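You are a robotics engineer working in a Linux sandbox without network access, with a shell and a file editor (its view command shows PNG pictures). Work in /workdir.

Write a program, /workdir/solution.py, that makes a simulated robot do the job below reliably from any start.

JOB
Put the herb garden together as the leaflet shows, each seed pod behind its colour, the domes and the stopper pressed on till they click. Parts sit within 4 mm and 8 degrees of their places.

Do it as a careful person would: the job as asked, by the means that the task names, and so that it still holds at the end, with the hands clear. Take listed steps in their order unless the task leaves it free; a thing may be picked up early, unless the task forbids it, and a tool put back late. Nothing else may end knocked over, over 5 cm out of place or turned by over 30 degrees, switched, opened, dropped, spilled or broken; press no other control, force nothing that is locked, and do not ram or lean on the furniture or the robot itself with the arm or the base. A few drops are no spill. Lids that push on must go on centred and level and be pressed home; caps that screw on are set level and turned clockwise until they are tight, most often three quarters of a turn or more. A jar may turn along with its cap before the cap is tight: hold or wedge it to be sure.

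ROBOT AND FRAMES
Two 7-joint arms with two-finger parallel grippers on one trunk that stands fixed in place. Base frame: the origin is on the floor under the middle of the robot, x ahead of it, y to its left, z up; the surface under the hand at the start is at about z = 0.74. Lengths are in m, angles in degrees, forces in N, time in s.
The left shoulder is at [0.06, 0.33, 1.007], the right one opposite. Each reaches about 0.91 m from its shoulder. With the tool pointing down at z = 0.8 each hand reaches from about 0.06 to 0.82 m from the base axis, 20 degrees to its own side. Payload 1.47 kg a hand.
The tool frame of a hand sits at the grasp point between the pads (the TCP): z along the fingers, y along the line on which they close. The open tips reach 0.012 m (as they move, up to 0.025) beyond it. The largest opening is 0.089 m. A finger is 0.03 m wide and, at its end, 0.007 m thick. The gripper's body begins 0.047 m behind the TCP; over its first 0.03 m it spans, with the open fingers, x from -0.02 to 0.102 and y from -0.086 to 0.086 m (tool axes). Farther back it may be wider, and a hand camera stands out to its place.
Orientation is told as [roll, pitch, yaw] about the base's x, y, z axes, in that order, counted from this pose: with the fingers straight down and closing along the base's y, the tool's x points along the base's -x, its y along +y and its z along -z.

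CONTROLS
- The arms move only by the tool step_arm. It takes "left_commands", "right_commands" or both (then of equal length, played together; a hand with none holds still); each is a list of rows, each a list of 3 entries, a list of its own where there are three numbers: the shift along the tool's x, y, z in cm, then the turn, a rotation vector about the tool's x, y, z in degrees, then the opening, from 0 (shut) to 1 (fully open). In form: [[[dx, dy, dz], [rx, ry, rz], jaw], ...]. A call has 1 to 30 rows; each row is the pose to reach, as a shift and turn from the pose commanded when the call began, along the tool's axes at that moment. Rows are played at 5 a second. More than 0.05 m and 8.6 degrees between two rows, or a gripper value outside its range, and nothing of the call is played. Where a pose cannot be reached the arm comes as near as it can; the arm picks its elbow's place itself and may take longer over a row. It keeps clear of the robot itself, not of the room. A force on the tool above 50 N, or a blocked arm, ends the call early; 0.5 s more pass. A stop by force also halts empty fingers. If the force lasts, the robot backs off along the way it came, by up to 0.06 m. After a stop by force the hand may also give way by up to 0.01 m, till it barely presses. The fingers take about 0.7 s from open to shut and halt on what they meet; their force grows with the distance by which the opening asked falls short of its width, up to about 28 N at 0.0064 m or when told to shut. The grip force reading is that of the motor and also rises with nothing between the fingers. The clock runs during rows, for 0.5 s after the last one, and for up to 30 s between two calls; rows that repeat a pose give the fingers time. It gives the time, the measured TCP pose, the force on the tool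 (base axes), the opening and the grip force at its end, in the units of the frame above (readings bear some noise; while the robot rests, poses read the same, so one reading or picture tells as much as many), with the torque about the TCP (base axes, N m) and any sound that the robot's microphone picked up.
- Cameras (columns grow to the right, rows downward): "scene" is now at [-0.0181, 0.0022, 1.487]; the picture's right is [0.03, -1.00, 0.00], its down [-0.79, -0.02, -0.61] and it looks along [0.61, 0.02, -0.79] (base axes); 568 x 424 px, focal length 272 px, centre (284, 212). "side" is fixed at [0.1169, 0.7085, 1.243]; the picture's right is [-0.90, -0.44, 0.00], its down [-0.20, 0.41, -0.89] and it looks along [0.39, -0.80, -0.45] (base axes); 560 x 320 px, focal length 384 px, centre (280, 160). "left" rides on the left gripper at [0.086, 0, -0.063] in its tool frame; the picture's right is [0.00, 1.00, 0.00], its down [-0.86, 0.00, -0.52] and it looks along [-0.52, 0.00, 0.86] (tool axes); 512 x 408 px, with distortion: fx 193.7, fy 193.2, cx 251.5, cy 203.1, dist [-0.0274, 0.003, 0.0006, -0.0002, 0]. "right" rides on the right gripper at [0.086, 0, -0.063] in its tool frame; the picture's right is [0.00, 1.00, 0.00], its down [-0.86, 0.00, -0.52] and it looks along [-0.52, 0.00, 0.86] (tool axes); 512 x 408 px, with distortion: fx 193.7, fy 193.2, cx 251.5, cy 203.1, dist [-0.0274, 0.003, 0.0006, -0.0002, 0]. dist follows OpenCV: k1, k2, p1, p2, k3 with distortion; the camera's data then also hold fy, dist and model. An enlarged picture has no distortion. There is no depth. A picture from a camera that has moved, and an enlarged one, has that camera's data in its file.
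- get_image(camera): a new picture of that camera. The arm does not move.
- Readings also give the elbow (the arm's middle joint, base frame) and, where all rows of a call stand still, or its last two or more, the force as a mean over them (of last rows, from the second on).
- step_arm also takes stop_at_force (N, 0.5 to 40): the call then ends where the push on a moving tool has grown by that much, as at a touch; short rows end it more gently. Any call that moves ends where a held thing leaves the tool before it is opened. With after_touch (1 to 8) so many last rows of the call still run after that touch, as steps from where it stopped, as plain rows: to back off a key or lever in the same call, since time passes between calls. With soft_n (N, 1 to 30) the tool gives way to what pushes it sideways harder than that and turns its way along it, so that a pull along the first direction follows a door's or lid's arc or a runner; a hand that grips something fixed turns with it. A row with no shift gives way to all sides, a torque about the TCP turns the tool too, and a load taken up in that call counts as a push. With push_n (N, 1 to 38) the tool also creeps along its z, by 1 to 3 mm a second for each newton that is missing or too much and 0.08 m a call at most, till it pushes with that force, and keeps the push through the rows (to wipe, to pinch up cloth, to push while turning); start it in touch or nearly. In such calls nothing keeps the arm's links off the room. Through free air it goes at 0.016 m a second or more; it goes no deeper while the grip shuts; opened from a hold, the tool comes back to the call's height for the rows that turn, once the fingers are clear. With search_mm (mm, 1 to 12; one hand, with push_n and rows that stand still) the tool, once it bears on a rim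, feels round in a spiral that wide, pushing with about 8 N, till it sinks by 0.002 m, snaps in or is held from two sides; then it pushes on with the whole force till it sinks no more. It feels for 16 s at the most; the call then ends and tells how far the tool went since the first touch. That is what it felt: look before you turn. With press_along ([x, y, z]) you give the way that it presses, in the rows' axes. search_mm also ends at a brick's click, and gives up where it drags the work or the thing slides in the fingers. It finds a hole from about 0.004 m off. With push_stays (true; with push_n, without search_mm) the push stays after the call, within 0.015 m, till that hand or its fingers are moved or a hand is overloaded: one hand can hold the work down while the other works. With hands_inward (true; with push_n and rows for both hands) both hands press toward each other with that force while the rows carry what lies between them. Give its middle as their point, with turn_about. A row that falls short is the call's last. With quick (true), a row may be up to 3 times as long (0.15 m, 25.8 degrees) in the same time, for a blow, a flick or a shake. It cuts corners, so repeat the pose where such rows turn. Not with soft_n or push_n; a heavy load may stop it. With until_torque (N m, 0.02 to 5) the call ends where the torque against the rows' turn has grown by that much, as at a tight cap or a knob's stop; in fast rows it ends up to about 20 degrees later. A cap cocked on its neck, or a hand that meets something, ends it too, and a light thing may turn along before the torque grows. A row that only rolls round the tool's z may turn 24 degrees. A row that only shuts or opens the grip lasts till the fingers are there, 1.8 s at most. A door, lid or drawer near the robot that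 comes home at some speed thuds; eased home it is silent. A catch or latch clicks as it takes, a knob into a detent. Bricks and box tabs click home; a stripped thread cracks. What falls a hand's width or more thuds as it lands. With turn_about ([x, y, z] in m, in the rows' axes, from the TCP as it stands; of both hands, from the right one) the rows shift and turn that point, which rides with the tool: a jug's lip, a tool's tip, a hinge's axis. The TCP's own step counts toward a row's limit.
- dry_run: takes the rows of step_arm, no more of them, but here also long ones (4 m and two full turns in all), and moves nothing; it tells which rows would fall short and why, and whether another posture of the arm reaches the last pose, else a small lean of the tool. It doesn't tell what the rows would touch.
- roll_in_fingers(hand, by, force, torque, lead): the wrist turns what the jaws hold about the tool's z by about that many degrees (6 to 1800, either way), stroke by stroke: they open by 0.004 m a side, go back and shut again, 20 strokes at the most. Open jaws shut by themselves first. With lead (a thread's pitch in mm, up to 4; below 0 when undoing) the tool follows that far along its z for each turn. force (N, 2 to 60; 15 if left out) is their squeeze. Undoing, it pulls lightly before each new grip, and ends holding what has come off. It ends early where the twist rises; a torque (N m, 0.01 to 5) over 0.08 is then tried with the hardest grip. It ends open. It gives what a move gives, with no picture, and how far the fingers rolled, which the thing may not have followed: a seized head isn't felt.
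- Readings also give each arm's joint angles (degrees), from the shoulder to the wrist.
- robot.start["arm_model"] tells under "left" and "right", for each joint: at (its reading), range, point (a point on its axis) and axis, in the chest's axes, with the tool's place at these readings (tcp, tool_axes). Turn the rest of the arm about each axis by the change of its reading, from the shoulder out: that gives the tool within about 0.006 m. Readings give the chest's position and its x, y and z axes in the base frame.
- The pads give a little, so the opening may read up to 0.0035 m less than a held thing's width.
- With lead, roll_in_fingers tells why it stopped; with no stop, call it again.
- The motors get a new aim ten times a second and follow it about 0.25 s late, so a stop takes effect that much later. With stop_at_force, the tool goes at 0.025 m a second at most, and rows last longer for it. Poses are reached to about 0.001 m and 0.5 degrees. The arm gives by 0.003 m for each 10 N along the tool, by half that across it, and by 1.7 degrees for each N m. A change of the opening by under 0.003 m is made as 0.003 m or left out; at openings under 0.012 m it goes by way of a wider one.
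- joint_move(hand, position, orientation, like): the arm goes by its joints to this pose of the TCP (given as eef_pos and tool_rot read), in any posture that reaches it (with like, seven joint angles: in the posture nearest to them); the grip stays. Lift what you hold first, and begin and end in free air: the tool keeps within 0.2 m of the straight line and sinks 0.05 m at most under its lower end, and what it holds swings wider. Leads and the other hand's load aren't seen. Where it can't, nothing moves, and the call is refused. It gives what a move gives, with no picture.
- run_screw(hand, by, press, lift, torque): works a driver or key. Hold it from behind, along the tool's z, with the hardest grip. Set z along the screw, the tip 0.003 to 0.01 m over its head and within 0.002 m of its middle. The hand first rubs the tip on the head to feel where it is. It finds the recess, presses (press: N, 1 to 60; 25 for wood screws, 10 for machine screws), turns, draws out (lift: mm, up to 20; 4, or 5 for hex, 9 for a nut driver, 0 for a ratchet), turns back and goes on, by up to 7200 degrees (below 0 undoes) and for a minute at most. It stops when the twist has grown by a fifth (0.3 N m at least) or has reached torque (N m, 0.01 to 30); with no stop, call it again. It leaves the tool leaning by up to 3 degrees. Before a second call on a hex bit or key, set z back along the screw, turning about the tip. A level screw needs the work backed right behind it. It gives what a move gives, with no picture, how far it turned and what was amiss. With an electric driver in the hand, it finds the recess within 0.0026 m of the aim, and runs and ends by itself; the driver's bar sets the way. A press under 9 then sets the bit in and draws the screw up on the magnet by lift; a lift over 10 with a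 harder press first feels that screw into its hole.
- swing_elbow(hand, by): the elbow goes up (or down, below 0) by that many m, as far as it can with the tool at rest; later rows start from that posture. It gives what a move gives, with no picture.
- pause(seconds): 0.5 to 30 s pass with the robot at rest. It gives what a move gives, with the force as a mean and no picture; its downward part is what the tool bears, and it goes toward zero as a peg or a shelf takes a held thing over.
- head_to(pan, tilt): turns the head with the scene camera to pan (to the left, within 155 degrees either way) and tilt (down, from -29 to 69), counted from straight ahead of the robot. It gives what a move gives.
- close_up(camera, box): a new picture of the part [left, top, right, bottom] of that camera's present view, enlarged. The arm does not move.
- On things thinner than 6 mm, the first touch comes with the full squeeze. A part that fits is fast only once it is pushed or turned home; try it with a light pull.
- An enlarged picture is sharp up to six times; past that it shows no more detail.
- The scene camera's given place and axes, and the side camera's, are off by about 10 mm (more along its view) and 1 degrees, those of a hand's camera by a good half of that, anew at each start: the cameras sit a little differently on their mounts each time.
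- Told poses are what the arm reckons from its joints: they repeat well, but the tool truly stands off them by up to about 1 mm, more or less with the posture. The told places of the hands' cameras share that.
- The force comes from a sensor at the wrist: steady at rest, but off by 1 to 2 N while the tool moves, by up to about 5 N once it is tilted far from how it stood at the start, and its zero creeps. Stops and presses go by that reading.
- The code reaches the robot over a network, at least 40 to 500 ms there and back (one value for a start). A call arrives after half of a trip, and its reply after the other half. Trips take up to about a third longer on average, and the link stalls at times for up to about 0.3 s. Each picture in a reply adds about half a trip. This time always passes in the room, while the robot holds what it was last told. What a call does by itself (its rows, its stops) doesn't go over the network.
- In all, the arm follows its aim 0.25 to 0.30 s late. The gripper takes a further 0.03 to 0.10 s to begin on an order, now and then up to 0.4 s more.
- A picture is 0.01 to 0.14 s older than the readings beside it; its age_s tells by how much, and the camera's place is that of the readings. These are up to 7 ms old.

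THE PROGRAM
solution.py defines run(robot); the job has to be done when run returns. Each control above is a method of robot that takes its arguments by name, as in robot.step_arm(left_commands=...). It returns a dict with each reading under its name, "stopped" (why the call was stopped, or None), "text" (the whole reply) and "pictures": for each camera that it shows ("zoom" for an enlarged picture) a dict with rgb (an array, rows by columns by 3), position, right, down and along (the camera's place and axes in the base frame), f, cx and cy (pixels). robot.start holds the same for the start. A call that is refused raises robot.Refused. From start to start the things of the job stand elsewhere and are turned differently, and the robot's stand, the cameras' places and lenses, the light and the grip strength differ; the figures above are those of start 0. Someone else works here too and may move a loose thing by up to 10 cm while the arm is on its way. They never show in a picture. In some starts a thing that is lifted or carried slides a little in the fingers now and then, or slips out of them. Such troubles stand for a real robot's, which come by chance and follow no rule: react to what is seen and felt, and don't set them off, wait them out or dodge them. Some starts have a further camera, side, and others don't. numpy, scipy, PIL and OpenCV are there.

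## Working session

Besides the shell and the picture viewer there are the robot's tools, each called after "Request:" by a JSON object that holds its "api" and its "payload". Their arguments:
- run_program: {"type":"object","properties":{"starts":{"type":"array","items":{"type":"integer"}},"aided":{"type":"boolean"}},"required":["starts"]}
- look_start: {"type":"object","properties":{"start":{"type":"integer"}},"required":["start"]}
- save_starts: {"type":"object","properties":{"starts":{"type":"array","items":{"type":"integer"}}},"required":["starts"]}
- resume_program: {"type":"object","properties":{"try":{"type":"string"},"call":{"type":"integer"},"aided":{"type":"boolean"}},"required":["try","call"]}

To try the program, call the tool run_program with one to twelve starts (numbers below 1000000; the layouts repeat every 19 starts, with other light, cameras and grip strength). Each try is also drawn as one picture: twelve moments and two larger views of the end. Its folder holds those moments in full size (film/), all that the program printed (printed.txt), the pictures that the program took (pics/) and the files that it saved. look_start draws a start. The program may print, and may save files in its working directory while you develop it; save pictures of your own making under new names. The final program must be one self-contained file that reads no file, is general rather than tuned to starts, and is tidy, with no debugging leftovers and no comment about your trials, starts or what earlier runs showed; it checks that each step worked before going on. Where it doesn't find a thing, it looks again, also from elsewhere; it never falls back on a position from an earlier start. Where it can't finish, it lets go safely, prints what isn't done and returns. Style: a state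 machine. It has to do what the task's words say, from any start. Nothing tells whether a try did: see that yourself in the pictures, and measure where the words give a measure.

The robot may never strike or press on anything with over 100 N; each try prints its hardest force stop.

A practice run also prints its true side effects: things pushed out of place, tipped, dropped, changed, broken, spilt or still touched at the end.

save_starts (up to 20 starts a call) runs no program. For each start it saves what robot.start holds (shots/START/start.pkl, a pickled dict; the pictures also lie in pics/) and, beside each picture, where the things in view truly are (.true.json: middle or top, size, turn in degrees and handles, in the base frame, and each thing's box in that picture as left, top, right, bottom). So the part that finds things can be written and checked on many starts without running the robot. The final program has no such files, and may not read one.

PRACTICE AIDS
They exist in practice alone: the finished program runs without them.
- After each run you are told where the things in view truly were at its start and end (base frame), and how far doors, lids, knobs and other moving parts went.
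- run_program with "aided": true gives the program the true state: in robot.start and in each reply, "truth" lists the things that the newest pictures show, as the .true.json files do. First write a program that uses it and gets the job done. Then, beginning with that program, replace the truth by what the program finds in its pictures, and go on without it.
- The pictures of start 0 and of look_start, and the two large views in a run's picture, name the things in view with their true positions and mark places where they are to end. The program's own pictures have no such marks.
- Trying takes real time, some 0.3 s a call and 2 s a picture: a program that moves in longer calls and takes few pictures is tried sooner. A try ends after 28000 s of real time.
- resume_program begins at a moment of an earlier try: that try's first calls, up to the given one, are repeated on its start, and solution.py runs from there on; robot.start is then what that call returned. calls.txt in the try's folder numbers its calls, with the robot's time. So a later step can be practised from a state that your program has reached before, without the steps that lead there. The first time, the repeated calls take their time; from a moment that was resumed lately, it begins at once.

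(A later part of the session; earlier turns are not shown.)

```bash
cd /workdir; cat dev/p6_machine.py
```

```text
# ----------------------------------------------------------------------------------------------
# The job
# ----------------------------------------------------------------------------------------------


class State(enum.Enum):
    CALIBRATE = enum.auto()
    SURVEY = enum.auto()
    SEARCH = enum.auto()
    CHOOSE = enum.auto()
    APPROACH = enum.auto()
    GRASP = enum.auto()
    CARRY = enum.auto()
    FEEL = enum.auto()
    ALIGN = enum.auto()
    INSERT = enum.auto()
    RELEASE = enum.auto()
    CHECK = enum.auto()
    PRESS = enum.auto()
    PUT_ASIDE = enum.auto()
    RECOVER = enum.auto()
    FINISH = enum.auto()
    DONE = enum.auto()


class Gardener:
    """The state machine.  Each state is the method of its name, and returns the state to follow."""

    HOVER = 0.07
    PEEK = 0.035
    PATIENCE = 16
    STATIONS = [(0.41, 0.4), (0.41, 0.12), (0.55, 0.1), (0.55, 0.45), (0.33, 0.55), (0.33, 0.0)]
    NUDGES = [(0, 0), (0, 0), (0.7, 0), (-0.7, 0), (0, 0.7), (0, -0.7), (1.4, 0), (-1.4, 0)]

    def __init__(self, robot):
        self.robot = robot
        self.hands = [Hand(robot, "left"), Hand(robot, "right")]
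        self.scene = Scene()
        self.hand = self.hands[0]
        self.seat = self.thing = self.grip = None
        self.held = None        # the part's pose in the tool's frame
        self.aim = None         # the tool's pose with the part in its place
        self.fitting = None     # the part's place in the frame of the part that it goes into
        self.site = None        # the pose of that other part, as last measured
        self.detour = None      # where to put the part aside, if it can't go straight to its place
        self.failed = None      # the state of the last setback
        self.setbacks = 0       # in this step of the leaflet
        self.misses = 0         # with this hold of the part
        self.short = 0.0        # how far above its place the part was let go
        self.presses = 0        # since the part was let go
        self.picks = []         # the tool poses tried in this step
        self.home = False       # whether the part has clicked or been felt to be home
        self.doubts = []

    def run(self):
        state = State.CALIBRATE
        while state is not State.DONE:
            if self.setbacks >= self.PATIENCE:
                state = State.FINISH
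            try:
                state = getattr(self, state.name.lower())()
            except (Setback, self.robot.Refused) as problem:
                print(f"{self.seat.name if self.seat else 'start'}: {problem}")
                self.failed, self.setbacks = state, self.setbacks + 1
                state = State.DONE if state is State.FINISH else State.RECOVER

    # Getting about and looking

    def travel(self, target, jaw=None):
        """Takes the working hand, with what it holds, over everything to a pose."""
        hand = self.hand
        if hand.held_width:
            start, stops = route(hand, target, self.scene.terrain(self.thing), apply(self.held, self.thing.kind.box))
        else:
            start, stops = route(hand, target, self.scene.terrain(), np.zeros((0, 3)))
        if start[2, 3] - hand.height > 3 * MM:
            hand.move(start, rest=0)
        for stop in stops:
            hand.swing(*stop)
        hand.move(target, jaw, rest=2)

    def park(self):
        place = pose((0.35, 0.45 * self.hand.sign, TABLE + 0.36), tool_axes(0))
        if length(place[:3, 3] - self.hand.pose[:3, 3]) > 0.02:
            self.travel(place)

    def use(self, hand):
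        """Parks the other hand and works on with this one."""
        self.hand = next(other for other in self.hands if other is not hand)
        self.park()
        self.hand = hand

    def overview(self, hand):
        """Pictures of a hand's half of the table from high above; from more places after setbacks."""
        self.use(hand)
        views = []
        for ahead, aside in self.STATIONS[:2 + 2 * (self.setbacks // 2)]:
            self.travel(pose((ahead, aside * hand.sign, TABLE + 0.36), tool_axes(0, 32)), FULL_OPENING)
            views.append(hand.picture([96, 0, 416, 256]))
        return views

    def look_around(self, point, radius, sides):
        """Pictures of a point from several sides, each given by the tool's heading and lean."""
        hand, terrain, views = self.hand, self.scene.terrain(), []
        for heading, lean in sides:
            axes = tool_axes(bearing(point - hand.arm.shoulder) + heading + 7 * self.setbacks, lean)
            station = pose(point - 0.19 * axes[:, 2], axes)
            if np.isfinite(tool_costs(hand, station[None], FULL_OPENING, terrain, 0, -0.2)[0][0]):
                self.travel(station)
                views.append(hand.look(point, radius))
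        return views

    def locate(self, slack):
        """Measures the loose part, expected within about `slack` mm of where it was, and tells how far off it is."""
        thing, kind, rest = self.thing, self.thing.kind, self.thing.rest
        view = self.hand.look(thing.middle, max(0.06, 1.25 * thing.shape.radius))
        yaw, play = kind.rests[rest].turns * slack / 2, 3 * kind.ranged
        level, askew = ((kind.stretch * slack, slack, *free, yaw) for free in ((play / 3, 0, 0), (play, play, play)))
        fit = likeliest(*[Fit([view], thing.shape, guess, spread, thing.frame, self.scene.things(thing))
                          for guess, spread in ((thing.pose, level), (thing.pose, askew), (thing.twin, level))])
        if fit.quality < 0.3:
            self.scene.lose([thing])
            raise Setback("the part is not where it was")
        before, thing.pose = thing.pose, fit.pose
        if fit.guess is not before:
            raise Setback("the part rests another way than it seemed")
        return length(fit.change[:2]) * MM

    def measure_hold(self, view):
        """Measures how the part sits in the fingers, in which it may have slid or turned."""
        hand, thing = self.hand, self.thing
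        fits = {doubt: Fit([view], thing.shape, hand.pose @ self.held, spread, hand.pads)
                for doubt, spread in thing.kind.slips.items()}
        fit = fits[max(fits, key=lambda doubt: fits[doubt].quality / doubt)]
        if fit.quality < 0.25:
            raise Setback("the part does not show in the fingers as it should")
        thing.pose, self.held = fit.pose, inverse(hand.pose) @ fit.pose

    def take_sight(self, views, close):
        """Measures the part and its place in one more picture and aims anew; tells how far off the part is."""
        hand, seat, thing = self.hand, self.seat, self.thing
        host = self.scene.built[seat.host]
        place = self.aim @ self.held
        mouth = place[:3, 3] + seat.depth * UP
        radius = 0.04 if close and seat.name != "deck" else np.clip(thing.shape.radius, 0.07, 0.13)
        views.append(hand.look((mouth + (hand.pose @ self.held)[:3, 3]) / 2, radius))
        self.measure_hold(views[-1])
        views[-1].screens.append((thing.shape, thing.pose))
        leans, turns = 0.7 * (seat.host == "post"), 0.8 * (not host.kind.round)
        site = Fit(views, host.shape, host.pose, (3, 3, 0.7 * thing.kind.ranged, leans, leans, turns), pose(mouth),
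                   self.scene.things(host, thing))
        if site.quality < 0.25:
            raise Setback(f"the {seat.host} is not where it was")
        self.site = site.pose
        self.aim = site.pose @ self.fitting @ inverse(self.held)
        return length((self.aim @ self.held - thing.pose)[:2, 3])

    def let_go(self):
        hand = self.hand
        hand.held_width = 0.0
        hand.move(jaw=self.grip.opening)
        hand.move(raised(hand.pose, self.HOVER), step=0.025, rest=2)

    # Planning

    def place_costs(self, hand, opening, held, places, terrain, least_room=-0.15):
        """Tool poses that put a held part at each of some places, with their costs and joints."""
        tools = places @ inverse(held)
        short = 0 if self.seat.force else self.seat.free
        costs, joints = tool_costs(hand, pose(short * UP) @ tools, opening, terrain,
                                   self.seat.depth + self.PEEK - short, least_room)
        mouths = places[:, None, :3, 3] + (self.seat.depth + 2 * MM) * UP
        eyes = (tools @ hand.lens)[:, None, :3, 3] + self.seat.depth * UP
        sights = mouths + np.linspace(0.3, 0.8, 50)[:, None] * (eyes - mouths)
        return tools, costs + 0.6 * (terrain.headroom(sights) < 0), joints

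    def plans(self, thing, grips, places):
        """The ways to take a part to one of some places: their cost, the hand, the grip and the part's pose."""
        terrain, likes = self.scene.terrain(thing), thing.pose @ thing.kind.likes
        for hand, grip in itertools.product(self.hands, grips):
            tools = likes @ grip.tool
            costs, joints = tool_costs(hand, tools, grip.opening, terrain, self.HOVER)
            if np.isfinite(costs).any():
                _, later, later_joints = self.place_costs(hand, grip.opening, inverse(grip.tool), places, terrain)
                rolls = np.abs(joints[:, 6:] - later_joints[:, 6]) + 0.5 * np.abs(joints[:, 6:] - hand.joints[6])
                costs += (later + rolls / 1200).min(1, initial=np.inf) + grip.cost + 0.1 * (hand is not self.hand)
                for pick in self.picks:
                    alike = length(turn_vector(pick[:3, :3].T @ tools[:, :3, :3])) < 25
                    costs += 0.5 * alike * (length(tools[:, :3, 3] - pick[:3, 3]) < 0.025)
                if np.isfinite(costs).any():
                    yield costs.min(), thing, hand, grip, likes[costs.argmin()]

    def detours(self, thing, places):
        """Plans that turn a fallen part, or else move a part to where it is easier to take; and where they put it."""
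        kind, rest = thing.kind, thing.rest
        fallen = kind.round and rest > 0
        grips = kind.turners[rest - 1] if fallen else kind.grips
        for goal in (rest - 1, rest) if fallen else (rest,):
            spare = [place @ kind.likes for place in self.scene.spare_places(thing, kind.rests[goal], 40)
                     if fallen or any(plan[0] < 2 for plan in self.plans(Thing(kind, place), grips, places))]
            spare = np.reshape(spare, (-1, 4, 4))
            plans = list(self.plans(thing, grips, spare))
            if plans:
                return plans, spare
        return [], None

    def take_aim(self, places):
        """Picks the easiest way to put the held part at one of some places."""
        hand, terrain = self.hand, self.scene.terrain(self.thing)
        tools, costs, joints = self.place_costs(hand, self.grip.opening, self.held, places, terrain, -0.3)
        if not np.isfinite(costs).any():
            raise Setback("the place is out of reach with this hold")
        self.aim = tools[(costs + np.abs(joints[:, 6] - hand.joints[6]) / 1200).argmin()]

    # States

    def calibrate(self):
        """Finds how a camera sits on its hand, by looking at one large part from several sides."""
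        hand = next(hand for hand in self.hands if not hand.calibrated)
        hand.mount = np.eye(4)
        views = self.overview(hand)
        hand.wood = wood_tint(views)
        mark = find_mark(views, hand)
        self.scene.fixtures = map_fixtures(views, [mark])
        seen = showing(views, mark.middle, 40)
        seen += self.look_around(mark.middle, mark.shape.radius, ((-100, 0), (0, 25), (10, 0), (80, 0), (155, -15)))
        if sum(fit_mount(seen, hand, mark) < 1.5) < max(4, len(seen) - 2 - self.setbacks):
            raise Setback(f"the {hand.side} camera's pictures do not agree")
        hand.calibrated, self.setbacks = True, 0
        return State.SURVEY if all(hand.calibrated for hand in self.hands) else State.CALIBRATE

    def survey(self):
        """Looks over the whole table."""
        hands = sorted(self.hands, key=lambda hand: hand is not self.hand)
        self.scene.take_stock([view for hand in hands for view in self.overview(hand)])
        return State.SEARCH if self.scene.lost else State.CHOOSE

    def search(self):
        """Looks for lost parts, in any pose, round where each was last."""
        scene = self.scene
        for thing in scene.lost[::-1]:
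            thing.stray = False
            if scene.missing(thing.kind):
                point = np.append(thing.middle[:2], TABLE + 0.06)
                self.use(min(self.hands, key=lambda hand: length(point - hand.arm.shoulder)))
                views = self.look_around(point, 0.14, ((-110, -15), (-20, 0), (10, 30), (80, -15), (165, -20)))
                found = find_stray(views, thing, scene.things()) if len(views) > 1 else []
                scene.fixtures[Terrain(0, found).widened[-1] > TABLE + MM] = 0
                scene.loose += found
        return State.CHOOSE

    def choose(self):
        """Takes the leaflet's next step, and picks the part, the hand and the grip for it."""
        if not self.scene.open_seats():
            return State.FINISH
        self.seat = self.scene.open_seats()[0]
        kind, places = self.seat.kind, self.scene.seat_places(self.seat)
        things = [thing for thing in self.scene.loose if thing.kind is kind]
        things = [thing for thing in things if thing.stray] or things
        if not things:
            raise Setback("the part is not in sight")
        plans = [plan for thing in things for plan in self.plans(thing, kind.grips, places)]
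        self.detour = None
        for thing in things:
            if not plans and self.setbacks:
                plans, self.detour = self.detours(thing, places)
        if not plans:
            self.scene.lose(things)
            raise Setback("no hand can take the part to its place")
        _, self.thing, hand, self.grip, self.thing.pose = min(plans, key=lambda plan: plan[0])
        self.picks.append(self.thing.pose @ self.grip.tool)
        self.use(hand)
        return State.APPROACH

    def approach(self):
        """Goes over the part and makes sure of where it is."""
        self.travel(raised(self.thing.pose @ self.grip.tool, self.HOVER), self.grip.opening)
        self.locate(3)
        return State.GRASP

    def grasp(self):
        """Comes down round the part, looks whether it is still there, takes it and lifts it."""
        hand, thing = self.hand, self.thing
        target = thing.pose @ self.grip.tool
        hand.move(raised(target, min(self.HOVER, thing.top - TABLE + 6 * MM)), rest=0)
        if hand.lower(target[2, 3], 4) and hand.height > target[2, 3] + 2.5 * MM:
            raise Setback("the fingers met something on their way down")
        if self.locate(2) > 4 * MM:
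            raise Setback("the part is not between the fingers")
        idle = hand.force
        hand.move(jaw=0, rest=2)
        if abs(hand.opening - self.grip.width) > 3 * MM:
            raise Setback("the fingers did not close on the part")
        self.held = inverse(hand.pose) @ thing.pose
        self.held[1, 3] = inverse(self.grip.tool)[1, 3]
        hand.held_width, self.misses = hand.opening, 0
        if not hand.lift(0.02, idle):
            hand.held_width = 0.0
            raise Setback("the part is stuck fast")
        return State.CARRY if self.detour is None else State.PUT_ASIDE

    def carry(self):
        """Brings the part to where the camera sees both it and its place."""
        seat = self.seat
        self.take_aim(self.scene.seat_places(seat))
        self.fitting = inverse(self.scene.built[seat.host].pose) @ self.aim @ self.held
        peek = raised(self.aim, seat.depth + self.PEEK)
        if seat.name == "deck":
            peek = shifted(peek, -0.05 * self.scene.built["tank"].pose[:3, 1] - (0.03, 0, 0))
        self.hand.clicked = False
        self.travel(peek)
        return State.ALIGN if seat.kind.ranged else State.FEEL

    def feel(self):
        """Touches the rim of the place with the part's foot, which tells how far from the camera that is."""
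        hand, depth = self.hand, self.seat.depth
        for _ in range(3):
            self.take_sight([], False)
            rim = shifted(self.aim, 8 * MM * self.aim[:3, 1] + depth * UP)
            hand.move(raised(rim, 0.02), step=0.02, rest=2)
            if not hand.lower(rim[2, 3] - 0.015):
                hand.move(raised(rim, self.PEEK), step=0.02)
                raise Setback("the part does not meet the rim of its place")
            place, seen, pads = self.aim @ self.held, hand.pose @ self.held, hand.pads[:3, 3]
            sight, error = (seen - hand.pose @ hand.lens @ hand.mount)[:3, 3], rim[2, 3] - hand.height
            foot = seen[:3, 3] + sight * error / sight[2]
            pitch = turn(np.degrees(np.cross(unit(seen[:3, 3] - pads), unit(foot - pads))))
            self.held = inverse(hand.pose) @ pose(foot, pitch @ seen[:3, :3])
            self.aim = place @ inverse(self.held)
            hand.move(raised(hand.pose, 0.015), rest=0)
            hand.move(raised(self.aim, depth + 0.02), rest=3)
            if abs(error) < 4.5 * MM:
                return State.ALIGN
        raise Setback("the part's foot is not where it shows")

    def align(self):
        """Brings the part just over its place, measuring both in the same pictures."""
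        hand, seat, views = self.hand, self.seat, []
        self.take_sight([] if seat.name == "deck" else views, False)
        hand.move(raised(self.aim, seat.depth + self.PEEK / 2), step=0.03, rest=0)
        for _ in range(3):
            hand.move(raised(self.aim, seat.depth + seat.gap), step=0.02, rest=3)
            if self.take_sight(views, True) < 0.8 * MM:
                break
        if seat.name not in ("filter", "lamp"):
            self.scene.move_garden(self.site @ inverse(self.scene.built[seat.host].pose))
        return State.INSERT

    def insert(self):
        """Lowers the part into its place, giving way sideways where it catches, and pushes it home."""
        hand, seat = self.hand, self.seat
        ahead = unit(self.aim[:3, 0] * (1, 1, 0))
        nudge_ahead, nudge_aside = self.NUDGES[self.misses]
        target = shifted(self.aim, MM * (nudge_ahead * ahead + nudge_aside * np.cross(UP, ahead)))
        hand.move(raised(target, seat.depth + 3 * MM), rest=2)
        idle, bottom, before = hand.force, target[2, 3], np.inf
        while bottom + seat.free < hand.height < before - MM:
            if not hand.lower(bottom - 7 * MM):
                raise Setback("the part meets nothing in its place")
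            before = hand.height
            if hand.height > bottom + seat.free:
                hand.press(5, idle, soft_n=1.5)
        if hand.height > bottom + seat.slack:
            if hand.lift(bottom + seat.depth + 0.01 - hand.height, idle):
                raise Setback("the part does not go in")
        elif seat.force and not hand.clicked:
            hand.press(seat.force, idle)
        self.aim[:2, 3] = hand.pose[:2, 3]
        return State.RELEASE

    def release(self):
        self.thing.pose, self.short = self.aim @ self.held, max(0, self.hand.height - self.aim[2, 3])
        self.let_go()
        self.presses, self.home = 0, self.hand.clicked or not self.seat.force
        return State.CHECK

    def check(self):
        """Makes sure that the part sits in its place; one that sits askew and has not clicked is taken again."""
        thing, seat, scene = self.thing, self.seat, self.scene
        view = self.hand.look(thing.middle, max(0.05, 1.25 * thing.shape.radius))
        turns, rise = 1.0 * (not thing.kind.round), min(10, 0.5 * self.short / MM)
        fit = likeliest(*[Fit([view], thing.shape, thing.pose, spread, pose(thing.pose[:3, 3]), scene.things(thing))
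                          for spread in ((1.5, 1.5, 1 + rise, 1.5, 1.5, turns), (4, 4, 5 + rise, 7, 7, 3 * turns))])
        drift, height = (fit.pose - thing.pose)[:3, 3] * (1, 1, 0), fit.pose[2, 3] - TABLE - seat.pose[2, 3]
        askew = (length(drift) > (8 if self.presses else 4) * MM or angle_between(fit.pose[:3, 2], UP) > seat.slant
                 or not -4 * MM < height < (2.3 * MM if self.home else min(seat.slack, 7 * MM)))
        if fit.quality < 0.25 and not self.hand.clicked:
            scene.lose([thing], fallen=True)
            raise Setback("the part is not in its place")
        if askew and not self.hand.clicked:
            thing.pose, thing.stray = fit.pose, True
            raise Setback("the part sits askew")
        if seat.force and fit.quality > 0.25 and not askew:
            thing.pose = shifted(thing.pose, drift)
            scene.move_garden(pose((thing.pose - scene.built["tank"].pose @ seat.pose)[:3, 3]))
        if not self.home:
            if self.presses < 3:
                return State.PRESS
            self.doubts.append(seat.name)
        scene.loose.remove(thing)
        scene.built[seat.name], thing.pose = thing, scene.built["tank"].pose @ seat.pose
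        self.setbacks, self.picks = 0, []
        return State.SURVEY if seat.name == "deck" else State.CHOOSE

    def press(self):
        """Presses on the part with the shut finger tips until it clicks, or is felt to be home."""
        hand, axes = self.hand, self.aim[:3, :3]
        top = np.append(self.thing.middle[:2], self.thing.top)
        corner = -0.015 * np.sign(axes[2, 0]) * (abs(axes[2, 0]) > 0.08)
        target = pose(top - axes @ (corner, 0, tip_reach(0)), axes)
        self.presses += 1
        hand.move(raised(target, 0.03), jaw=0)
        hand.move(raised(target, 0.012), rest=2)
        idle = hand.force
        if not hand.lower(target[2, 3] - 5 * MM):
            raise Setback("the finger tips do not meet the part")
        for force in (30, 38):
            if not self.home:
                hand.press(force, idle)
                self.home = hand.clicked if self.seat.clicks else hand.height < target[2, 3] + 1.5 * MM
        hand.move(raised(hand.pose, 0.015), rest=0)
        hand.move(raised(self.aim, self.HOVER), jaw=self.grip.opening, rest=3)
        return State.CHECK

    def put_aside(self):
        """Puts the held part down on open ground: for a detour, or else where it was found."""
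        hand, thing = self.hand, self.thing
        if self.detour is None or self.misses > 1:
            spare = [thing.origin, *self.scene.spare_places(thing, thing.kind.rests[0], 10)]
            self.detour = np.concatenate([place @ thing.kind.likes for place in spare])
        self.take_aim(self.detour)
        self.travel(raised(self.aim, 0.025))
        hand.lower(self.aim[2, 3] - 8 * MM, 2)
        thing.origin = thing.pose = self.aim @ self.held
        thing.stray = False
        self.let_go()
        self.setbacks += 1
        return State.SURVEY

    def recover(self):
        """Gets the hand free after a setback, and decides where to take up the work."""
        hand = self.hand
        if hand.held_width:
            self.misses += 1
            tries = len(self.NUDGES) if self.failed is State.INSERT else 2
            return State.CARRY if self.detour is None and self.misses < tries else State.PUT_ASIDE
        if self.failed in (State.FEEL, State.ALIGN, State.INSERT):
            return State.RELEASE
        if self.failed in (State.CARRY, State.PUT_ASIDE):
            self.thing.pose = hand.pose @ self.held
            self.scene.lose([self.thing], fallen=True)
        puzzled = self.failed in (State.APPROACH, State.GRASP) and self.setbacks % 2 == 0
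        if puzzled:
            self.scene.lose([self.thing])
        if self.failed in (State.APPROACH, State.CHECK) and self.thing in self.scene.loose and not hand.stopped:
            return State.CHOOSE
        if hand.height < TABLE + 0.3 and self.grip:
            self.let_go()
        if puzzled:
            return State.SEARCH
        return State.SURVEY if all(hand.calibrated for hand in self.hands) else State.CALIBRATE

    def finish(self):
        """Tells how far the job got, puts down what is held and takes the hands away."""
        undone = [seat.name for seat in self.scene.open_seats()] + [f"{name} not pressed home" for name in self.doubts]
        print("Not done: " + ", ".join(undone) if undone else "The herb garden is put together.")
        if self.hand.held_width:
            with contextlib.suppress(Setback, self.robot.Refused):
                self.put_aside()
        if self.hand.held_width:
            self.hand.lower(TABLE)
            self.let_go()
        self.park()
        return State.DONE


def run(robot):
    Gardener(robot).run()
```

```bash
cd /workdir; cat dev/p2c_kinds.py dev/p4_hand.py
```

```text
# ----------------------------------------------------------------------------------------------
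# The kinds of parts, the ways to hold them, and their places
# ----------------------------------------------------------------------------------------------

TABLE = 0.74
TRAY_FLOOR = TABLE + 4 * MM
LOOSE_HEIGHT = 0.075


def lattice(low, high, spacing):
    """Points all over the faces of a box."""
    lines = [np.linspace(a, b, 2 + int((b - a) / spacing)) for a, b in zip(low, high)]
    points = np.stack(np.meshgrid(*lines), -1).reshape(-1, 3)
    return points[((points == low) | (points == high)).any(1)]


class Rest:
    """One way for a shape to rest on a level surface, with points on it and points just beside it."""

    def __init__(self, shape, tilt, turns):
        corners = shape.corners @ turn(tilt).T
        low, high = corners.min(0), corners.max(0)
        self.pose = pose(-np.append((low + high)[:2] / 2, low[2]), turn(tilt))
        self.height, self.radius = high[2] - low[2], length((high - low)[:2]) / 2
        self.turns = turns
        random = np.random.default_rng(0)
        triangles = apply(self.pose, shape.triangles)
        area = length(np.cross(triangles[:, 1] - triangles[:, 0], triangles[:, 2] - triangles[:, 0]))
        area *= shape.triangles[..., 2].min(1) >= shape.dark_foot
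        chosen = triangles[random.choice(len(area), 48, p=area / area.sum())]
        self.inside = (chosen * random.dirichlet((1, 1, 1), 48)[..., None]).sum(1)
        plan = np.zeros((400, 400), np.uint8)
        for triangle in triangles:
            cv2.fillConvexPoly(plan, (triangle[:, :2] / MM + 200).round().astype(np.int32), 1)
        gap = ndimage.distance_transform_edt(plan == 0)
        ring = cv2.findContours(np.uint8(gap < 4 + 40 * self.radius), cv2.RETR_EXTERNAL, cv2.CHAIN_APPROX_NONE)[0][0]
        ring = MM * (ring[np.linspace(0, len(ring), 24, endpoint=False).astype(int), 0] - 200)
        self.beside = np.array([np.insert(ring, 2, z, 1) for z in (0, self.height)])


class Grip:
    """A way to hold a part: the point `pad` mm along the edge of the finger tips lies at `point` of the part."""

    def __init__(self, width, axes, pad, point, cost=0.0, spare=16):
        self.width, self.opening, self.cost = width * MM, (width + spare) * MM, cost
        self.tool = pose(np.multiply(point, MM) - axes @ (pad * MM, 0, tip_reach(self.width)), axes)


def top_grips(width, lowest, steepest, heading=0, at=(0, 0), cost=0.0):
    """Grips from above, upright or leaning, in which the fingers reach down to `lowest` on the part."""
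    return [Grip(width, tool_axes(heading, lean), -8 * np.sign(lean),
                 (*at, lowest + 7 * math.sin(math.radians(abs(lean)))), cost + (lean / 32) ** 2)
            for lean in range(-steepest, steepest + 1, 10)]


def turning_grips(shape, width, reach, from_top=False):
    """Grips down to `reach` from one end of a round part, that serve while it lies or stands on that end."""
    radius, grips = shape.corners[:, 0].max() / MM - 3.5, []
    for lean in (-90, -70, -50, -35, -30, -25, 0, 55, 60, 65, 90):
        corner = (np.sign(lean) * radius, 0, reach + min(24, radius * math.tan(math.radians(abs(lean)))))
        grips.append(Grip(width, tool_axes(0, lean), 15 * np.sign(lean), corner, spare=14))
        if from_top:
            grips[-1].tool = about(shape.middle, (0, 180, 0)) @ grips[-1].tool
    return grips


class Kind:
    """A kind of part.

    `colour` and `tolerance` are tints (see `tint`) counted from the table's wood, `tilts` are the
    rotation vectors that lead to the ways it may rest, the likeliest first, and `likes` are the
    motions that leave it looking the same.  `turners` holds, for each rest after the first, the
    grips that turn it from there to the rest before.  `slips` are the ways it may move in the fingers
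    (spreads, see `Fit`), each under the factor by which it must fit a picture better than a mere slide.
    """

    def __init__(self, name, shape, colour, tolerance, grips=(), tilts=((0, 0, 0),), likes=(np.eye(4),), turners=()):
        self.name, self.shape, self.grips, self.likes, self.turners = name, shape, grips, np.array(likes), turners
        self.round = len(likes) >= len(SPINS)
        self.ranged = shape is not POST             # whether one picture tells how far away it is
        self.stretch = 4 if shape is POST else 1    # how much less sure its place is along its length
        self.slips = {1.0: (3, 0.7, 3, 0.2, 0.2, 0.3), 1.1: (3, 0.7, 3, 0.4, 3, 0.4)}
        if not self.ranged:
            self.slips = {1.0: (0, 0.7, 3, 0.2, 0, 0.3), 1.5: (0, 1.5, 4, 4, 6, 2)}
        elif not self.round:
            self.slips[1.3] = (3, 1.5, 4, 6, 6, 3)
        self.colour, self.tolerance = np.array(colour), np.array(tolerance)
        self.rests = [Rest(shape, tilt, not self.round or tilt[1] % 180 != 0) for tilt in tilts]
        self.box = lattice(shape.corners.min(0), shape.corners.max(0), 12 * MM)


def half_turns(shape):
    """The motions that turn a shape over about each of its axes, and the one that leaves it."""
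    return [about(shape.middle, vector) for vector in 180 * np.eye(4, 3)]


def round_kind(name, shape, grips, foot, head, colour, tolerance=(0.3, 0.3, 1.0), lying=90):
    """A kind of turned part; `foot` and `head` give the width and reach of its turning grips at either end."""
    turners = [turning_grips(shape, *foot), turning_grips(shape, *head, from_top=True)]
    return Kind(name, shape, colour, tolerance, grips, [(0, 0, 0), (0, lying, 0), (0, 180, 0)], SPINS, turners)


SPINS = [flat_pose(0, 0, 0, yaw) for yaw in range(0, 360, 15)]
WHITE = (-0.22, 0.34, 0.3), (0.13, 0.13, 0.8)
POD_GRIPS = top_grips(28, 42, 30), (28, 26), (28, 15)
BASKET_GRIPS = top_grips(44.3, 22, 20) + top_grips(38, 37.2, 20, cost=2.0), (44.3, 26), (44.3, 5)
LAMP_GRIPS = top_grips(27, 14.8, 20, 0) + top_grips(27, 14.8, 20, 180) + top_grips(36, 7, 30, 90, cost=1.2)
POST_GRIPS = [Grip(width, tool_axes(heading, lean), -15, (*corner, 128), abs(lean + 45) / 50, 8)
              for width, heading, corner in ((24, 90, (0, -3.5)), (16, 0, (-7.5, 0))) for lean in range(-60, -20, 5)]
KINDS = {kind.name: kind for kind in [
    Kind("tank", TANK, *WHITE),
    Kind("deck", DECK, (-0.26, 0.27, 0.3), (0.1, 0.1, 0.6),
         top_grips(12.5, 16, 30, 0, (0, 35)) + top_grips(12.5, 16, 30, 180, (0, 35))),
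    Kind("lamp", LAMP, *WHITE, LAMP_GRIPS),
    Kind("post", POST, (-0.22, 0.34, -0.1), (0.13, 0.13, 1.2), POST_GRIPS, [(90, 0, 0), (0, 90, 0)], half_turns(POST)),
    Kind("filter", FILTER, (-0.72, 0.83, -0.7), (0.3, 0.3, 1.0), top_grips(32, 34, 30), [(0, 0, 0), (0, 90, 0)],
         SPINS + [spin @ half_turns(FILTER)[1] for spin in SPINS], [turning_grips(FILTER, 32, 16)]),
    round_kind("basket", BASKET, *BASKET_GRIPS, (-0.1, 0.3, -2.0), (0.3, 0.3, 0.8), 76),
    round_kind("basil", POD, *POD_GRIPS, (-0.75, -0.3, -0.8)),
    round_kind("chive", POD, *POD_GRIPS, (0.2, 1.0, -0.7)),
    round_kind("thyme", POD, *POD_GRIPS, (0.5, -0.35, -0.7), (0.2, 0.3, 1.2)),
    round_kind("stopper", STOPPER, top_grips(25, 10.3, 30), (25, 13.5), (17.5, 14.5), (-0.68, 0.82, -0.45)),
    round_kind("dome", DOME, top_grips(44, 12, 30), (44, 9), (44, 12), (-0.11, 0.25, -0.3), (0.13, 0.13, 0.5))]}


class Thing:
    """A part of the kit: where it was found, and where it was last seen.  A stray lies on or against others."""

    def __init__(self, kind, place, stray=False):
        self.kind, self.shape, self.origin, self.pose, self.stray = kind, kind.shape, place, place, stray

    @property
    def middle(self):
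        return apply(self.pose, self.shape.middle)

    @property
    def frame(self):
        """A level frame in its middle, with x along its axis if it lies."""
        return flat_pose(*self.middle, bearing(self.pose[:3, 2]))

    @property
    def rest(self):
        """Which of its kind's ways to rest it is nearest to."""
        ups = (self.pose @ self.kind.likes)[:, 2, :3]
        return int(np.argmax([(ups @ rest.pose[2, :3]).max() for rest in self.kind.rests]))

    @property
    def twin(self):
        """The pose that is most easily mistaken for its own: on its other side, end for end or upside down."""
        turns = self.kind.rests[self.rest].turns
        vector = (0, 0, 90) if self.shape is POST else 180 * self.pose[2, :3] if turns else (0, 180, 0)
        twin = self.pose @ about(self.shape.middle * UP, vector)
        own, other = (apply(place, self.shape.corners)[:, 2].min() for place in (self.pose, twin))
        return raised(twin, own - other)

    @property
    def top(self):
        return apply(self.pose, self.shape.corners)[:, 2].max()


class Seat:
    """A part's place (mm, in the tank's frame) and how it goes in.

    The part is lined up `gap` short of the earlier part `host`, meets it when it is `depth` above its
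    place, and should sink by itself till it is less than `free` above it.  From `slack` above it, it
    may be let go to slide home, or else is pushed home with `force`, and may click.  In its place it
    tilts by `slant` at most.
    """

    def __init__(self, name, kind, place, host, depth, free, slack, force=0, clicks=False, slant=5, gap=5):
        self.name, self.kind, self.pose, self.host = name, KINDS[kind], pose(np.multiply(place, MM)), host
        self.gap, self.depth, self.free, self.slack = gap * MM, depth * MM, free * MM, slack * MM
        self.force, self.clicks, self.slant = force, clicks, slant


def leaflet(herbs):
    """The leaflet's steps, for a deck whose labels show the herbs in this order."""
    holes = list(zip(herbs, HOLES))
    return [
        Seat("filter", "filter", (*RING, 7), "tank", 8, 10, 10, force=18),
        Seat("deck", "deck", (0, 0, 61.8), "tank", 8, -2, 4, slant=0.8),
        *[Seat(f"{herb} basket", "basket", (*hole, 42), "deck", 33, 15, 20) for herb, hole in holes],
        *[Seat(f"{herb} pod", herb, (*hole, 46), f"{herb} basket", 40, 3.5, 20) for herb, hole in holes],
        *[Seat(f"{herb} dome", "dome", (*hole, 77.5), f"{herb} basket", 8.5, 4.5, 4.5, force=21, clicks=True)
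          for herb, hole in holes],
        Seat("stopper", "stopper", (*FILLER, 66), "deck", 8.8, 4.5, 4.5, force=21, clicks=True),
        Seat("post", "post", (*SOCKET, 30), "tank", 40, 3.5, 30),
        Seat("lamp", "lamp", (*SOCKET, 193), "post", 27, 1, 10, gap=15)]


# ----------------------------------------------------------------------------------------------
# The hands
# ----------------------------------------------------------------------------------------------


class Setback(Exception):
    """A step did not work out."""


class Hand:
    """One arm with its gripper and camera."""

    FLIP = np.diag([-1.0, 1.0, -1.0])

    def __init__(self, robot, side):
        self.robot, self.side, start = robot, side, robot.start
        self.sign = 1 if side == "left" else -1
        self.arm = Kinematics(start["arm_model"][side], pose(start["chest position"], np.array(start["chest axes"]).T))
        self.jaw, self.held_width, self.clicked = FULL_OPENING, 0.0, False
        self.read(start)
        picture = start["pictures"][side]
        self.lens = inverse(self.pose) @ camera_pose(picture)
        self.focal, self.centre = picture["f"], np.array([picture["cx"], picture["cy"]])
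        self.size = np.array(picture["rgb"].shape[1::-1])
        self.mount, self.wood, self.calibrated = np.eye(4), None, False

    @property
    def height(self):
        return self.pose[2, 3]

    @property
    def pads(self):
        """A level frame between the ends of the fingers, with x toward the camera's side."""
        return flat_pose(*apply(self.pose, (0, 0, tip_reach(self.opening) - 6 * MM)), bearing(self.pose[:3, 0]))

    def read(self, reply, asked=None):
        """Takes in a reply.  Moves count from `goal`: the pose asked for if it was reached, else the one read."""
        angles = Rotation.from_euler("xyz", reply[self.side + "_tool_rot"], degrees=True)
        self.pose = pose(reply[self.side + "_eef_pos"], angles.as_matrix() @ self.FLIP)
        self.joints = np.array(reply[self.side + "_joint angles"])
        self.force = np.array(reply[self.side + "_force"])
        self.opening = reply[self.side + "_grip_width"]
        self.stopped = reply.get("stopped")
        reached = asked is not None and not self.stopped and length(asked[:3, 3] - self.pose[:3, 3]) < 2.5 * MM
        self.goal = asked if reached and length(turn_vector(asked[:3, :3].T @ self.pose[:3, :3])) < 1 else self.pose
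        self.clicked |= any(word in str(reply.get("heard")) for word in ("snap", "click"))
        if self.held_width and self.opening < self.held_width / 2:
            self.held_width = 0.0
            raise Setback("the part slipped out of the fingers")

    def move(self, target=None, jaw=None, step=0.04, rest=1, **options):
        """Goes straight to a pose, in rows no longer than `step`, and rests there for some rows."""
        target = self.goal if target is None else target
        self.jaw = self.jaw if jaw is None else min(jaw, FULL_OPENING)
        way = inverse(self.goal) @ target
        shift, twist = way[:3, 3], turn_vector(way[:3, :3])
        count = max(1, math.ceil(length(shift) / step), math.ceil(length(twist) / 8))
        shares = np.minimum(np.arange(1, count + rest + 1) / count, 1)[:30]
        rows = [[(100 * share * shift).tolist(), (share * twist).tolist(), self.jaw / FULL_OPENING] for share in shares]
        self.read(self.robot.step_arm(**{self.side + "_commands": rows}, **options), None if options else target)
        if self.stopped and not options:
            raise Setback(f"the {self.side} hand was stopped: {self.stopped}")
        if count > 30 and not self.stopped:
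            self.move(target, None, step, rest, **options)
        elif not options and self.goal is not target:
            self.read(self.robot.pause(seconds=0.5), target)

    def lower(self, height, force=3.0):
        """Goes gently straight down toward a height; tells whether it met something on the way."""
        self.move(raised(self.goal, height - self.goal[2, 3]), step=4 * MM, stop_at_force=force)
        return bool(self.stopped)

    def lift(self, height, idle):
        """Lifts what it holds, unless a short pull shows that more hangs on it; tells whether it did."""
        start = self.pose
        self.move(raised(start, 6 * MM), step=4 * MM, rest=3)
        free = self.force[2] > idle[2] - 3
        self.move(raised(start, height * free), step=0.01, rest=0)
        return free

    def press(self, force, idle, **options):
        """Presses straight down on what it touches, then eases off; `idle` is the force read in free air."""
        down = (self.pose[:3, :3].T @ -UP).tolist()
        self.move(rest=9, push_n=float(np.clip(force + idle[2], 1, 38)), press_along=down, **options)
        self.move(rest=7, push_n=float(max(1, 1 + idle[2])), press_along=down)

    def swing(self, target, joints, splits=3):
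        """Goes to a pose by the joints, into the posture nearest to the given one, if need be in stages."""
        angles = Rotation.from_matrix(target[:3, :3] @ self.FLIP).as_euler("xyz", degrees=True)
        try:
            reply = self.robot.joint_move(hand=self.side, position=target[:3, 3].tolist(),
                                          orientation=angles.tolist(), like=joints.tolist())
        except self.robot.Refused:
            if not splits:
                return self.move(target)
            halfway = (self.joints + joints) / 2
            self.swing(self.arm.forward(halfway[None])[0][0], halfway, splits - 1)
            return self.swing(target, joints, splits - 1)
        self.read(reply, target)
        if self.stopped:
            raise Setback(f"the {self.side} hand was stopped: {self.stopped}")

    def picture(self, box):
        reply = self.robot.close_up(camera=self.side, box=[int(round(edge)) for edge in box])
        return View(reply["pictures"]["zoom"], self)

    def look(self, point, radius):
        """An enlarged picture of what lies round a point."""
        seen = apply(inverse(self.pose @ self.lens @ self.mount), point)
        depth = max(seen[2], 0.03)
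        half = np.clip(2 * self.focal * radius / depth / self.size[1], 1 / 6, 1) * self.size / 2
        middle = np.clip(self.centre + self.focal * seen[:2] / depth, half, self.size - half)
        return self.picture([*(middle - half), *(middle + half)])
```

```bash
cd /workdir; cat dev/p5b_scene.py dev/p3_vision.py
```

```text
# ----------------------------------------------------------------------------------------------
# What is known of the table
# ----------------------------------------------------------------------------------------------


class Scene:
    """The garden as far as it is built, the loose parts, and the heights of everything else."""

    def __init__(self):
        self.seats, self.herbs = leaflet(HERBS), None
        self.built, self.loose, self.lost = {}, [], []
        self.fixtures, self.floors = np.full(Terrain.SIZE, TABLE + 0.15, np.float32), None
        self.random = np.random.default_rng(0)
        self.extent = np.zeros((0, 2))     # points that are known to lie over the table

    def things(self, *without):
        return [thing for thing in [*self.built.values(), *self.loose] if thing not in without]

    def terrain(self, *without):
        return Terrain(self.fixtures, self.things(*without))

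    def open_seats(self):
        return [seat for seat in self.seats if seat.name not in self.built]

    def missing(self, kind):
        """How many parts of a kind are still to be found."""
        return sum(seat.kind is kind for seat in self.open_seats()) - sum(thing.kind is kind for thing in self.loose)

    def lose(self, things, fallen=False):
        for thing in things:
            thing.stray = fallen
        self.lost += [thing for thing in things if thing not in self.lost]
        self.loose = [thing for thing in self.loose if thing not in things]

    def seat_places(self, seat):
        """The poses in which a part sits rightly in a seat."""
        places = self.built["tank"].pose @ seat.pose @ seat.kind.likes
        return places[places[:, 2, 2] > 0.9]

    def spare_places(self, thing, rest, count):
        """Poses in which a part may be put aside on open ground, mostly well clear of others and near the robot."""
        spots = Terrain.plots(0)[np.isfinite(self.floors)]
        spots = spots[spatial.Delaunay(self.extent).find_simplex(spots[:, :2]) >= 0].repeat(4, 0)
        footprint, places = np.concatenate([rest.inside, rest.beside[0]]), []
        for x, y, _ in spots[np.argsort(length(spots) + self.random.uniform(0, 1, len(spots)) ** 0.3)]:
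            yaw = self.random.uniform(0, 360)
            floors = self.floors[tuple((Terrain.cells(apply(flat_pose(x, y, 0, yaw), footprint)) // Terrain.PLOT).T)]
            if np.ptp(floors) == 0 and len(places) < 3 * count:
                places.append(flat_pose(x, y, floors[0], yaw))
        places = np.reshape(places, (-1, 4, 4))
        crowding = self.terrain(thing).crowding(spread_out(rest.beside[0] + 0.02 * UP, places))
        return list(places[crowding <= np.sort(crowding)[:count // 2].max(initial=0)][:count] @ rest.pose)

    def move_garden(self, motion):
        """Moves all that is built along the table, as far as a motion does."""
        tank = self.built["tank"].pose
        moved = motion @ tank
        motion = flat_pose(*moved[:2, 3], TABLE, bearing(moved[:3, 0])) @ inverse(tank)
        for thing in self.built.values():
            thing.pose = motion @ thing.pose

    def find_garden(self, views):
        """Finds where the garden stands, by its deck once that is on and else by its tank."""
        kind = KINDS["deck" if "deck" in self.built else "tank"]
        base = self.built.get(kind.name)
        guesses = [base.pose] if base else []
        guesses += [thing.pose for thing in detect(views, kind, self.loose, 1, base.pose[2, 3] if base else TABLE, 0)]
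        fits = [Fit(showing(views, guess[:3, 3], 0), kind.shape, guess, (2, 2, 0, 0, 0, 1), guess, self.things(base))
                for guess in guesses]
        if not any(fit.quality > 0.25 for fit in fits):
            raise Setback(f"the {kind.name} is not in sight")
        fit = likeliest(*fits, doubt=1.15 if base else 1)
        if base is None:
            self.built[kind.name] = Thing(kind, fit.pose)
        elif fit.guess is not base.pose:
            self.move_garden(fit.pose @ inverse(base.pose))

    def take_stock(self, views):
        """Finds the garden and the loose parts that are not where they were; fallen ones need a closer look."""
        self.lose([thing for thing in self.loose if not still_there(views, thing, self.things(thing))])
        self.find_garden(views)
        known, fallen = len(self.loose), [thing.kind for thing in self.lost if thing.stray]
        for kind in filter(self.missing, KINDS.values()):
            self.loose += detect(views, kind, self.things(), self.missing(kind))
        self.fixtures, self.floors = map_fixtures(views, self.things()), map_floors(views, self.things())
        self.extent = np.vstack([self.extent] + [apply(t.pose, t.shape.corners[::7])[:, :2] for t in self.things()])
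        self.lose([thing for thing in self.loose[known:] if thing.kind in fallen])
        self.lost = [thing for thing in self.lost if self.missing(thing.kind)]
        if "deck" in self.built and self.herbs is None:
            self.herbs = read_labels(views, self.built["deck"])
            self.seats = leaflet(self.herbs)


# ----------------------------------------------------------------------------------------------
# Fitting shapes to pictures
# ----------------------------------------------------------------------------------------------


def camera_pose(picture):
    axes = np.array([picture["right"], picture["down"], picture["along"]]).T
    return pose(picture["position"], Rotation.from_matrix(axes).as_matrix())


class View:
    """An enlarged picture of a hand's camera; `screens` are the shapes that ride with the hand, as they stood."""

    DIRECTIONS = 8

    def __init__(self, picture, hand):
        self.told = camera_pose(picture)
        self.focal, self.centre = picture["f"], np.array([picture["cx"], picture["cy"]])
        self.hand, self.screens = hand, [(finger_shape(hand.opening), hand.pose)]
        self.image = cv2.GaussianBlur(picture["rgb"].astype(np.float32), (0, 0), 1.0)
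        self.size = np.array(self.image.shape[1::-1])
        self.noise = max(0.3, float(np.percentile(length(self.slope(0)), 35)))
        self.edge_maps = {}

    @property
    def camera(self):
        return self.told @ self.hand.mount

    def pixels(self, points):
        """Where points given in the camera's frame show in the picture."""
        return self.centre + self.focal * points[..., :2] / np.maximum(points[..., 2:], 0.01)

    def project(self, points):
        return self.pixels(apply(inverse(self.camera), points))

    def contains(self, pixels, margin=4):
        return ((pixels >= margin) & (pixels < self.size - 1 - margin)).all(-1)

    def cast(self, pixels, height):
        """Where the rays through pixels meet the level plane at a height."""
        rays = np.insert((np.asarray(pixels) - self.centre) / self.focal, 2, 1.0, axis=-1) @ self.camera[:3, :3].T
        return self.camera[:3, 3] + rays * ((height - self.camera[2, 3]) / np.minimum(rays[..., 2:], -0.05))

    def scale(self, point):
        """Pixels to the metre at a point."""
        return self.focal / max(0.05, apply(inverse(self.camera), point)[2])

    def slope(self, angle):
        """How fast the colours change along a direction (radians) in the picture."""
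        kernel = np.outer((1, 2, 1), (-1, 0, 1)) / 8
        return cv2.filter2D(self.image, -1, math.cos(angle) * kernel + math.sin(angle) * kernel.T)

    def edge_map(self, radius):
        """For each direction, how clear (0 to 255) an edge across it lies within so many pixels."""
        if radius not in self.edge_maps:
            if radius == 0:
                across = [length(self.slope(k * math.pi / self.DIRECTIONS)) for k in range(self.DIRECTIONS)]
                maps = []
                for k, layer in enumerate(across):
                    clean = np.maximum(layer - across[k - self.DIRECTIONS // 2] - self.noise, 0)
                    ridge = layer / (cv2.dilate(layer, np.ones((3, 3))) + 1e-6)
                    maps.append(255 * clean / (clean + 3 * self.noise) * ridge ** 4)
            else:
                maps = [cv2.GaussianBlur(cv2.dilate(layer, disc(radius)), (0, 0), 0.6 * radius)
                        for layer in self.edge_map(0)]
            self.edge_maps[radius] = np.array(maps, np.uint8)
        return self.edge_maps[radius]

    def edge_points(self, shape, placed, others=(), count=300):
        """A placed shape's edge points that are in sight, with their pixels and the edges' normals."""
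        to_camera = inverse(self.camera)
        local = to_camera @ placed
        eye = inverse(local)[:3, 3]
        points, tangents = shape.outline(eye, 5 / self.scale(apply(placed, shape.middle)))
        seen = apply(local, points)
        index = np.flatnonzero(self.contains(self.pixels(seen)) & (seen[:, 2] > 0.03))
        index = index[np.unique(np.linspace(0, len(index) - 1, min(len(index), 2 * count)).astype(int))]
        for other, place in [(shape, placed), *self.screens, *((thing.shape, thing.pose) for thing in others)]:
            if not other.clear and len(index):
                index = index[~hidden(seen[index], apply(to_camera @ place, other.triangles))]
        index = index[::max(1, round(len(index) / count))]
        pixels = self.pixels(seen[index])
        along = unit(self.pixels(apply(local, points[index] + 1e-4 * tangents[index])) - pixels)
        return points[index], pixels, along[:, ::-1] * (-1, 1)

    def nearest_edges(self, pixels, normals, reach):
        """The picture's edges within reach along the normals: their pixels and how clear they are."""
        steps = np.arange(-reach - 1.5, reach + 1.6, 0.5)
        profile = 0
        for aside in (-2, 0, 2):
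            spots = (pixels + aside * normals[:, ::-1] * (-1, 1))[:, None] + steps[:, None] * normals[:, None]
            profile += cv2.remap(self.image, spots.astype(np.float32), None, cv2.INTER_LINEAR,
                                 borderMode=cv2.BORDER_REPLICATE) / 3
        slope = length(profile[:, 4:] - profile[:, :-4]) / 2
        before, here, after = slope[:, :-2], slope[:, 1:-1], slope[:, 2:]
        strength = np.maximum(here - self.noise, 0)
        strength = strength / (strength + 2 * self.noise) * ((here >= before) & (here > after))
        offset = steps[3:-3] + 0.25 * (before - after) / np.minimum(before - 2 * here + after, -1e-6)
        best = np.arange(len(pixels)), (strength * np.exp(-(steps[3:-3] / reach) ** 2)).argmax(1)
        return pixels + np.clip(offset[best], -reach, reach)[:, None] * normals, strength[best]


def nudge(frame, changes):
    """Motions of the base frame for changes (mm and degrees, last axis) counted in `frame`."""
    motion = np.tile(np.eye(4), changes.shape[:-1] + (1, 1))
    motion[..., :3, :3], motion[..., :3, 3] = turn(changes[..., 3:]), MM * changes[..., :3]
    return frame @ motion @ inverse(frame)


class Fit:
    """A shape fitted to views, starting from a guess.

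    `spread` holds the guess's likely errors along and about the axes of `frame` (mm, degrees;
    0 where it is known).  `others` are things that may stand in the way.
    """

    def __init__(self, views, shape, guess, spread, frame=None, others=()):
        self.views, self.shape, self.guess, self.others = views, shape, guess, others
        self.spread = np.array(spread, float)
        self.frame = guess if frame is None else frame
        self.change = np.zeros(6)
        self.quality, self.matches = 0.0, []
        self.search()
        for reach in (0.7 * MM, 0.45 * MM, 0.45 * MM):
            self.refine(reach)

    @property
    def pose(self):
        return nudge(self.frame, self.change) @ self.guess

    def pixels(self, view, points, changes):
        local = inverse(view.camera) @ nudge(self.frame, changes) @ self.guess
        return view.pixels(points @ np.swapaxes(local[..., :3, :3], -1, -2) + local[..., None, :3, 3])

    def search(self):
        """Tries many poses on the edge maps, then ever closer round the best ones."""
        random = np.random.default_rng(0)
        lever = np.array([1.0] * 3 + [math.radians(self.shape.radius / MM) * 0.7] * 3)
        widest = (self.spread * lever).max()
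        grain = max(0.4, widest / 5)
        changes = random.normal(size=(int(np.clip(1500 * widest, 1500, 6000)), 6)) * self.spread
        changes[0] = 0
        while True:
            score, total = np.zeros(len(changes)), 0
            for view in self.views:
                points, _, normals = view.edge_points(self.shape, self.pose, self.others, 120)
                radius = grain * MM * view.scale(apply(self.pose, self.shape.middle))
                maps = view.edge_map(2 ** int(np.clip(round(math.log2(radius) - 0.5), 0, 4)))
                direction = np.arctan2(normals[:, 1], normals[:, 0]) * view.DIRECTIONS / math.pi
                direction = direction.round().astype(int) % view.DIRECTIONS
                for part in np.array_split(np.arange(len(changes)), len(changes) // 750):
                    spots = np.clip(self.pixels(view, points, changes[part]) + 0.5, 0, view.size - 1).astype(int)
                    score[part] += maps[direction, spots[..., 1], spots[..., 0]].sum(1) / 255
                total += len(points)
            score = score / max(total, 1) - 0.004 * ((changes / (self.spread + 1e-9)) ** 2).sum(1)
            best = changes[np.argsort(-score)[:40]]
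            self.change = best[0]
            if grain < 0.2:
                return
            steps = random.normal(size=(40, 40, 6)) * np.minimum(0.8 * grain / lever, 0.5 * self.spread)
            steps[0] = 0
            changes = (best + steps).reshape(-1, 6)
            grain *= 0.55

    def refine(self, reach):
        """Pairs the shape's edges with the nearest in the pictures and solves for the pose."""
        self.matches = []
        for view in self.views:
            points, pixels, normals = view.edge_points(self.shape, self.pose, self.others)
            if len(points):
                span = max(1.5, reach * view.scale(apply(self.pose, self.shape.middle)))
                self.matches.append((view, points, normals, span, *view.nearest_edges(pixels, normals, span)))
        if not self.matches:
            return
        clearness = np.concatenate([match[-1] for match in self.matches])
        for _ in range(4):
            trials = self.change + 0.01 * np.vstack([np.zeros(6), np.diag(self.spread)])
            gaps = np.hstack([((self.pixels(view, points, trials) - found) * normals).sum(-1) / span
                              for view, points, normals, span, found, _ in self.matches])
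            slopes = (gaps[1:] - gaps[0]) / 0.01
            weighted = slopes * clearness / (1 + (gaps[0] / 0.35) ** 2) * 1.5
            prior = self.change / (self.spread + 1e-9)
            self.change = self.change - self.spread * np.linalg.solve(
                weighted @ slopes.T + np.eye(6), weighted @ gaps[0] + prior)
        self.quality = float((clearness * np.exp(-(gaps[0] / 0.7) ** 2)).mean())


def likeliest(expected, *others, doubt=1.25):
    """The expected fit, unless another is better by a factor."""
    return max([expected, *others], key=lambda fit: fit.quality * (doubt if fit is expected else 1))
```

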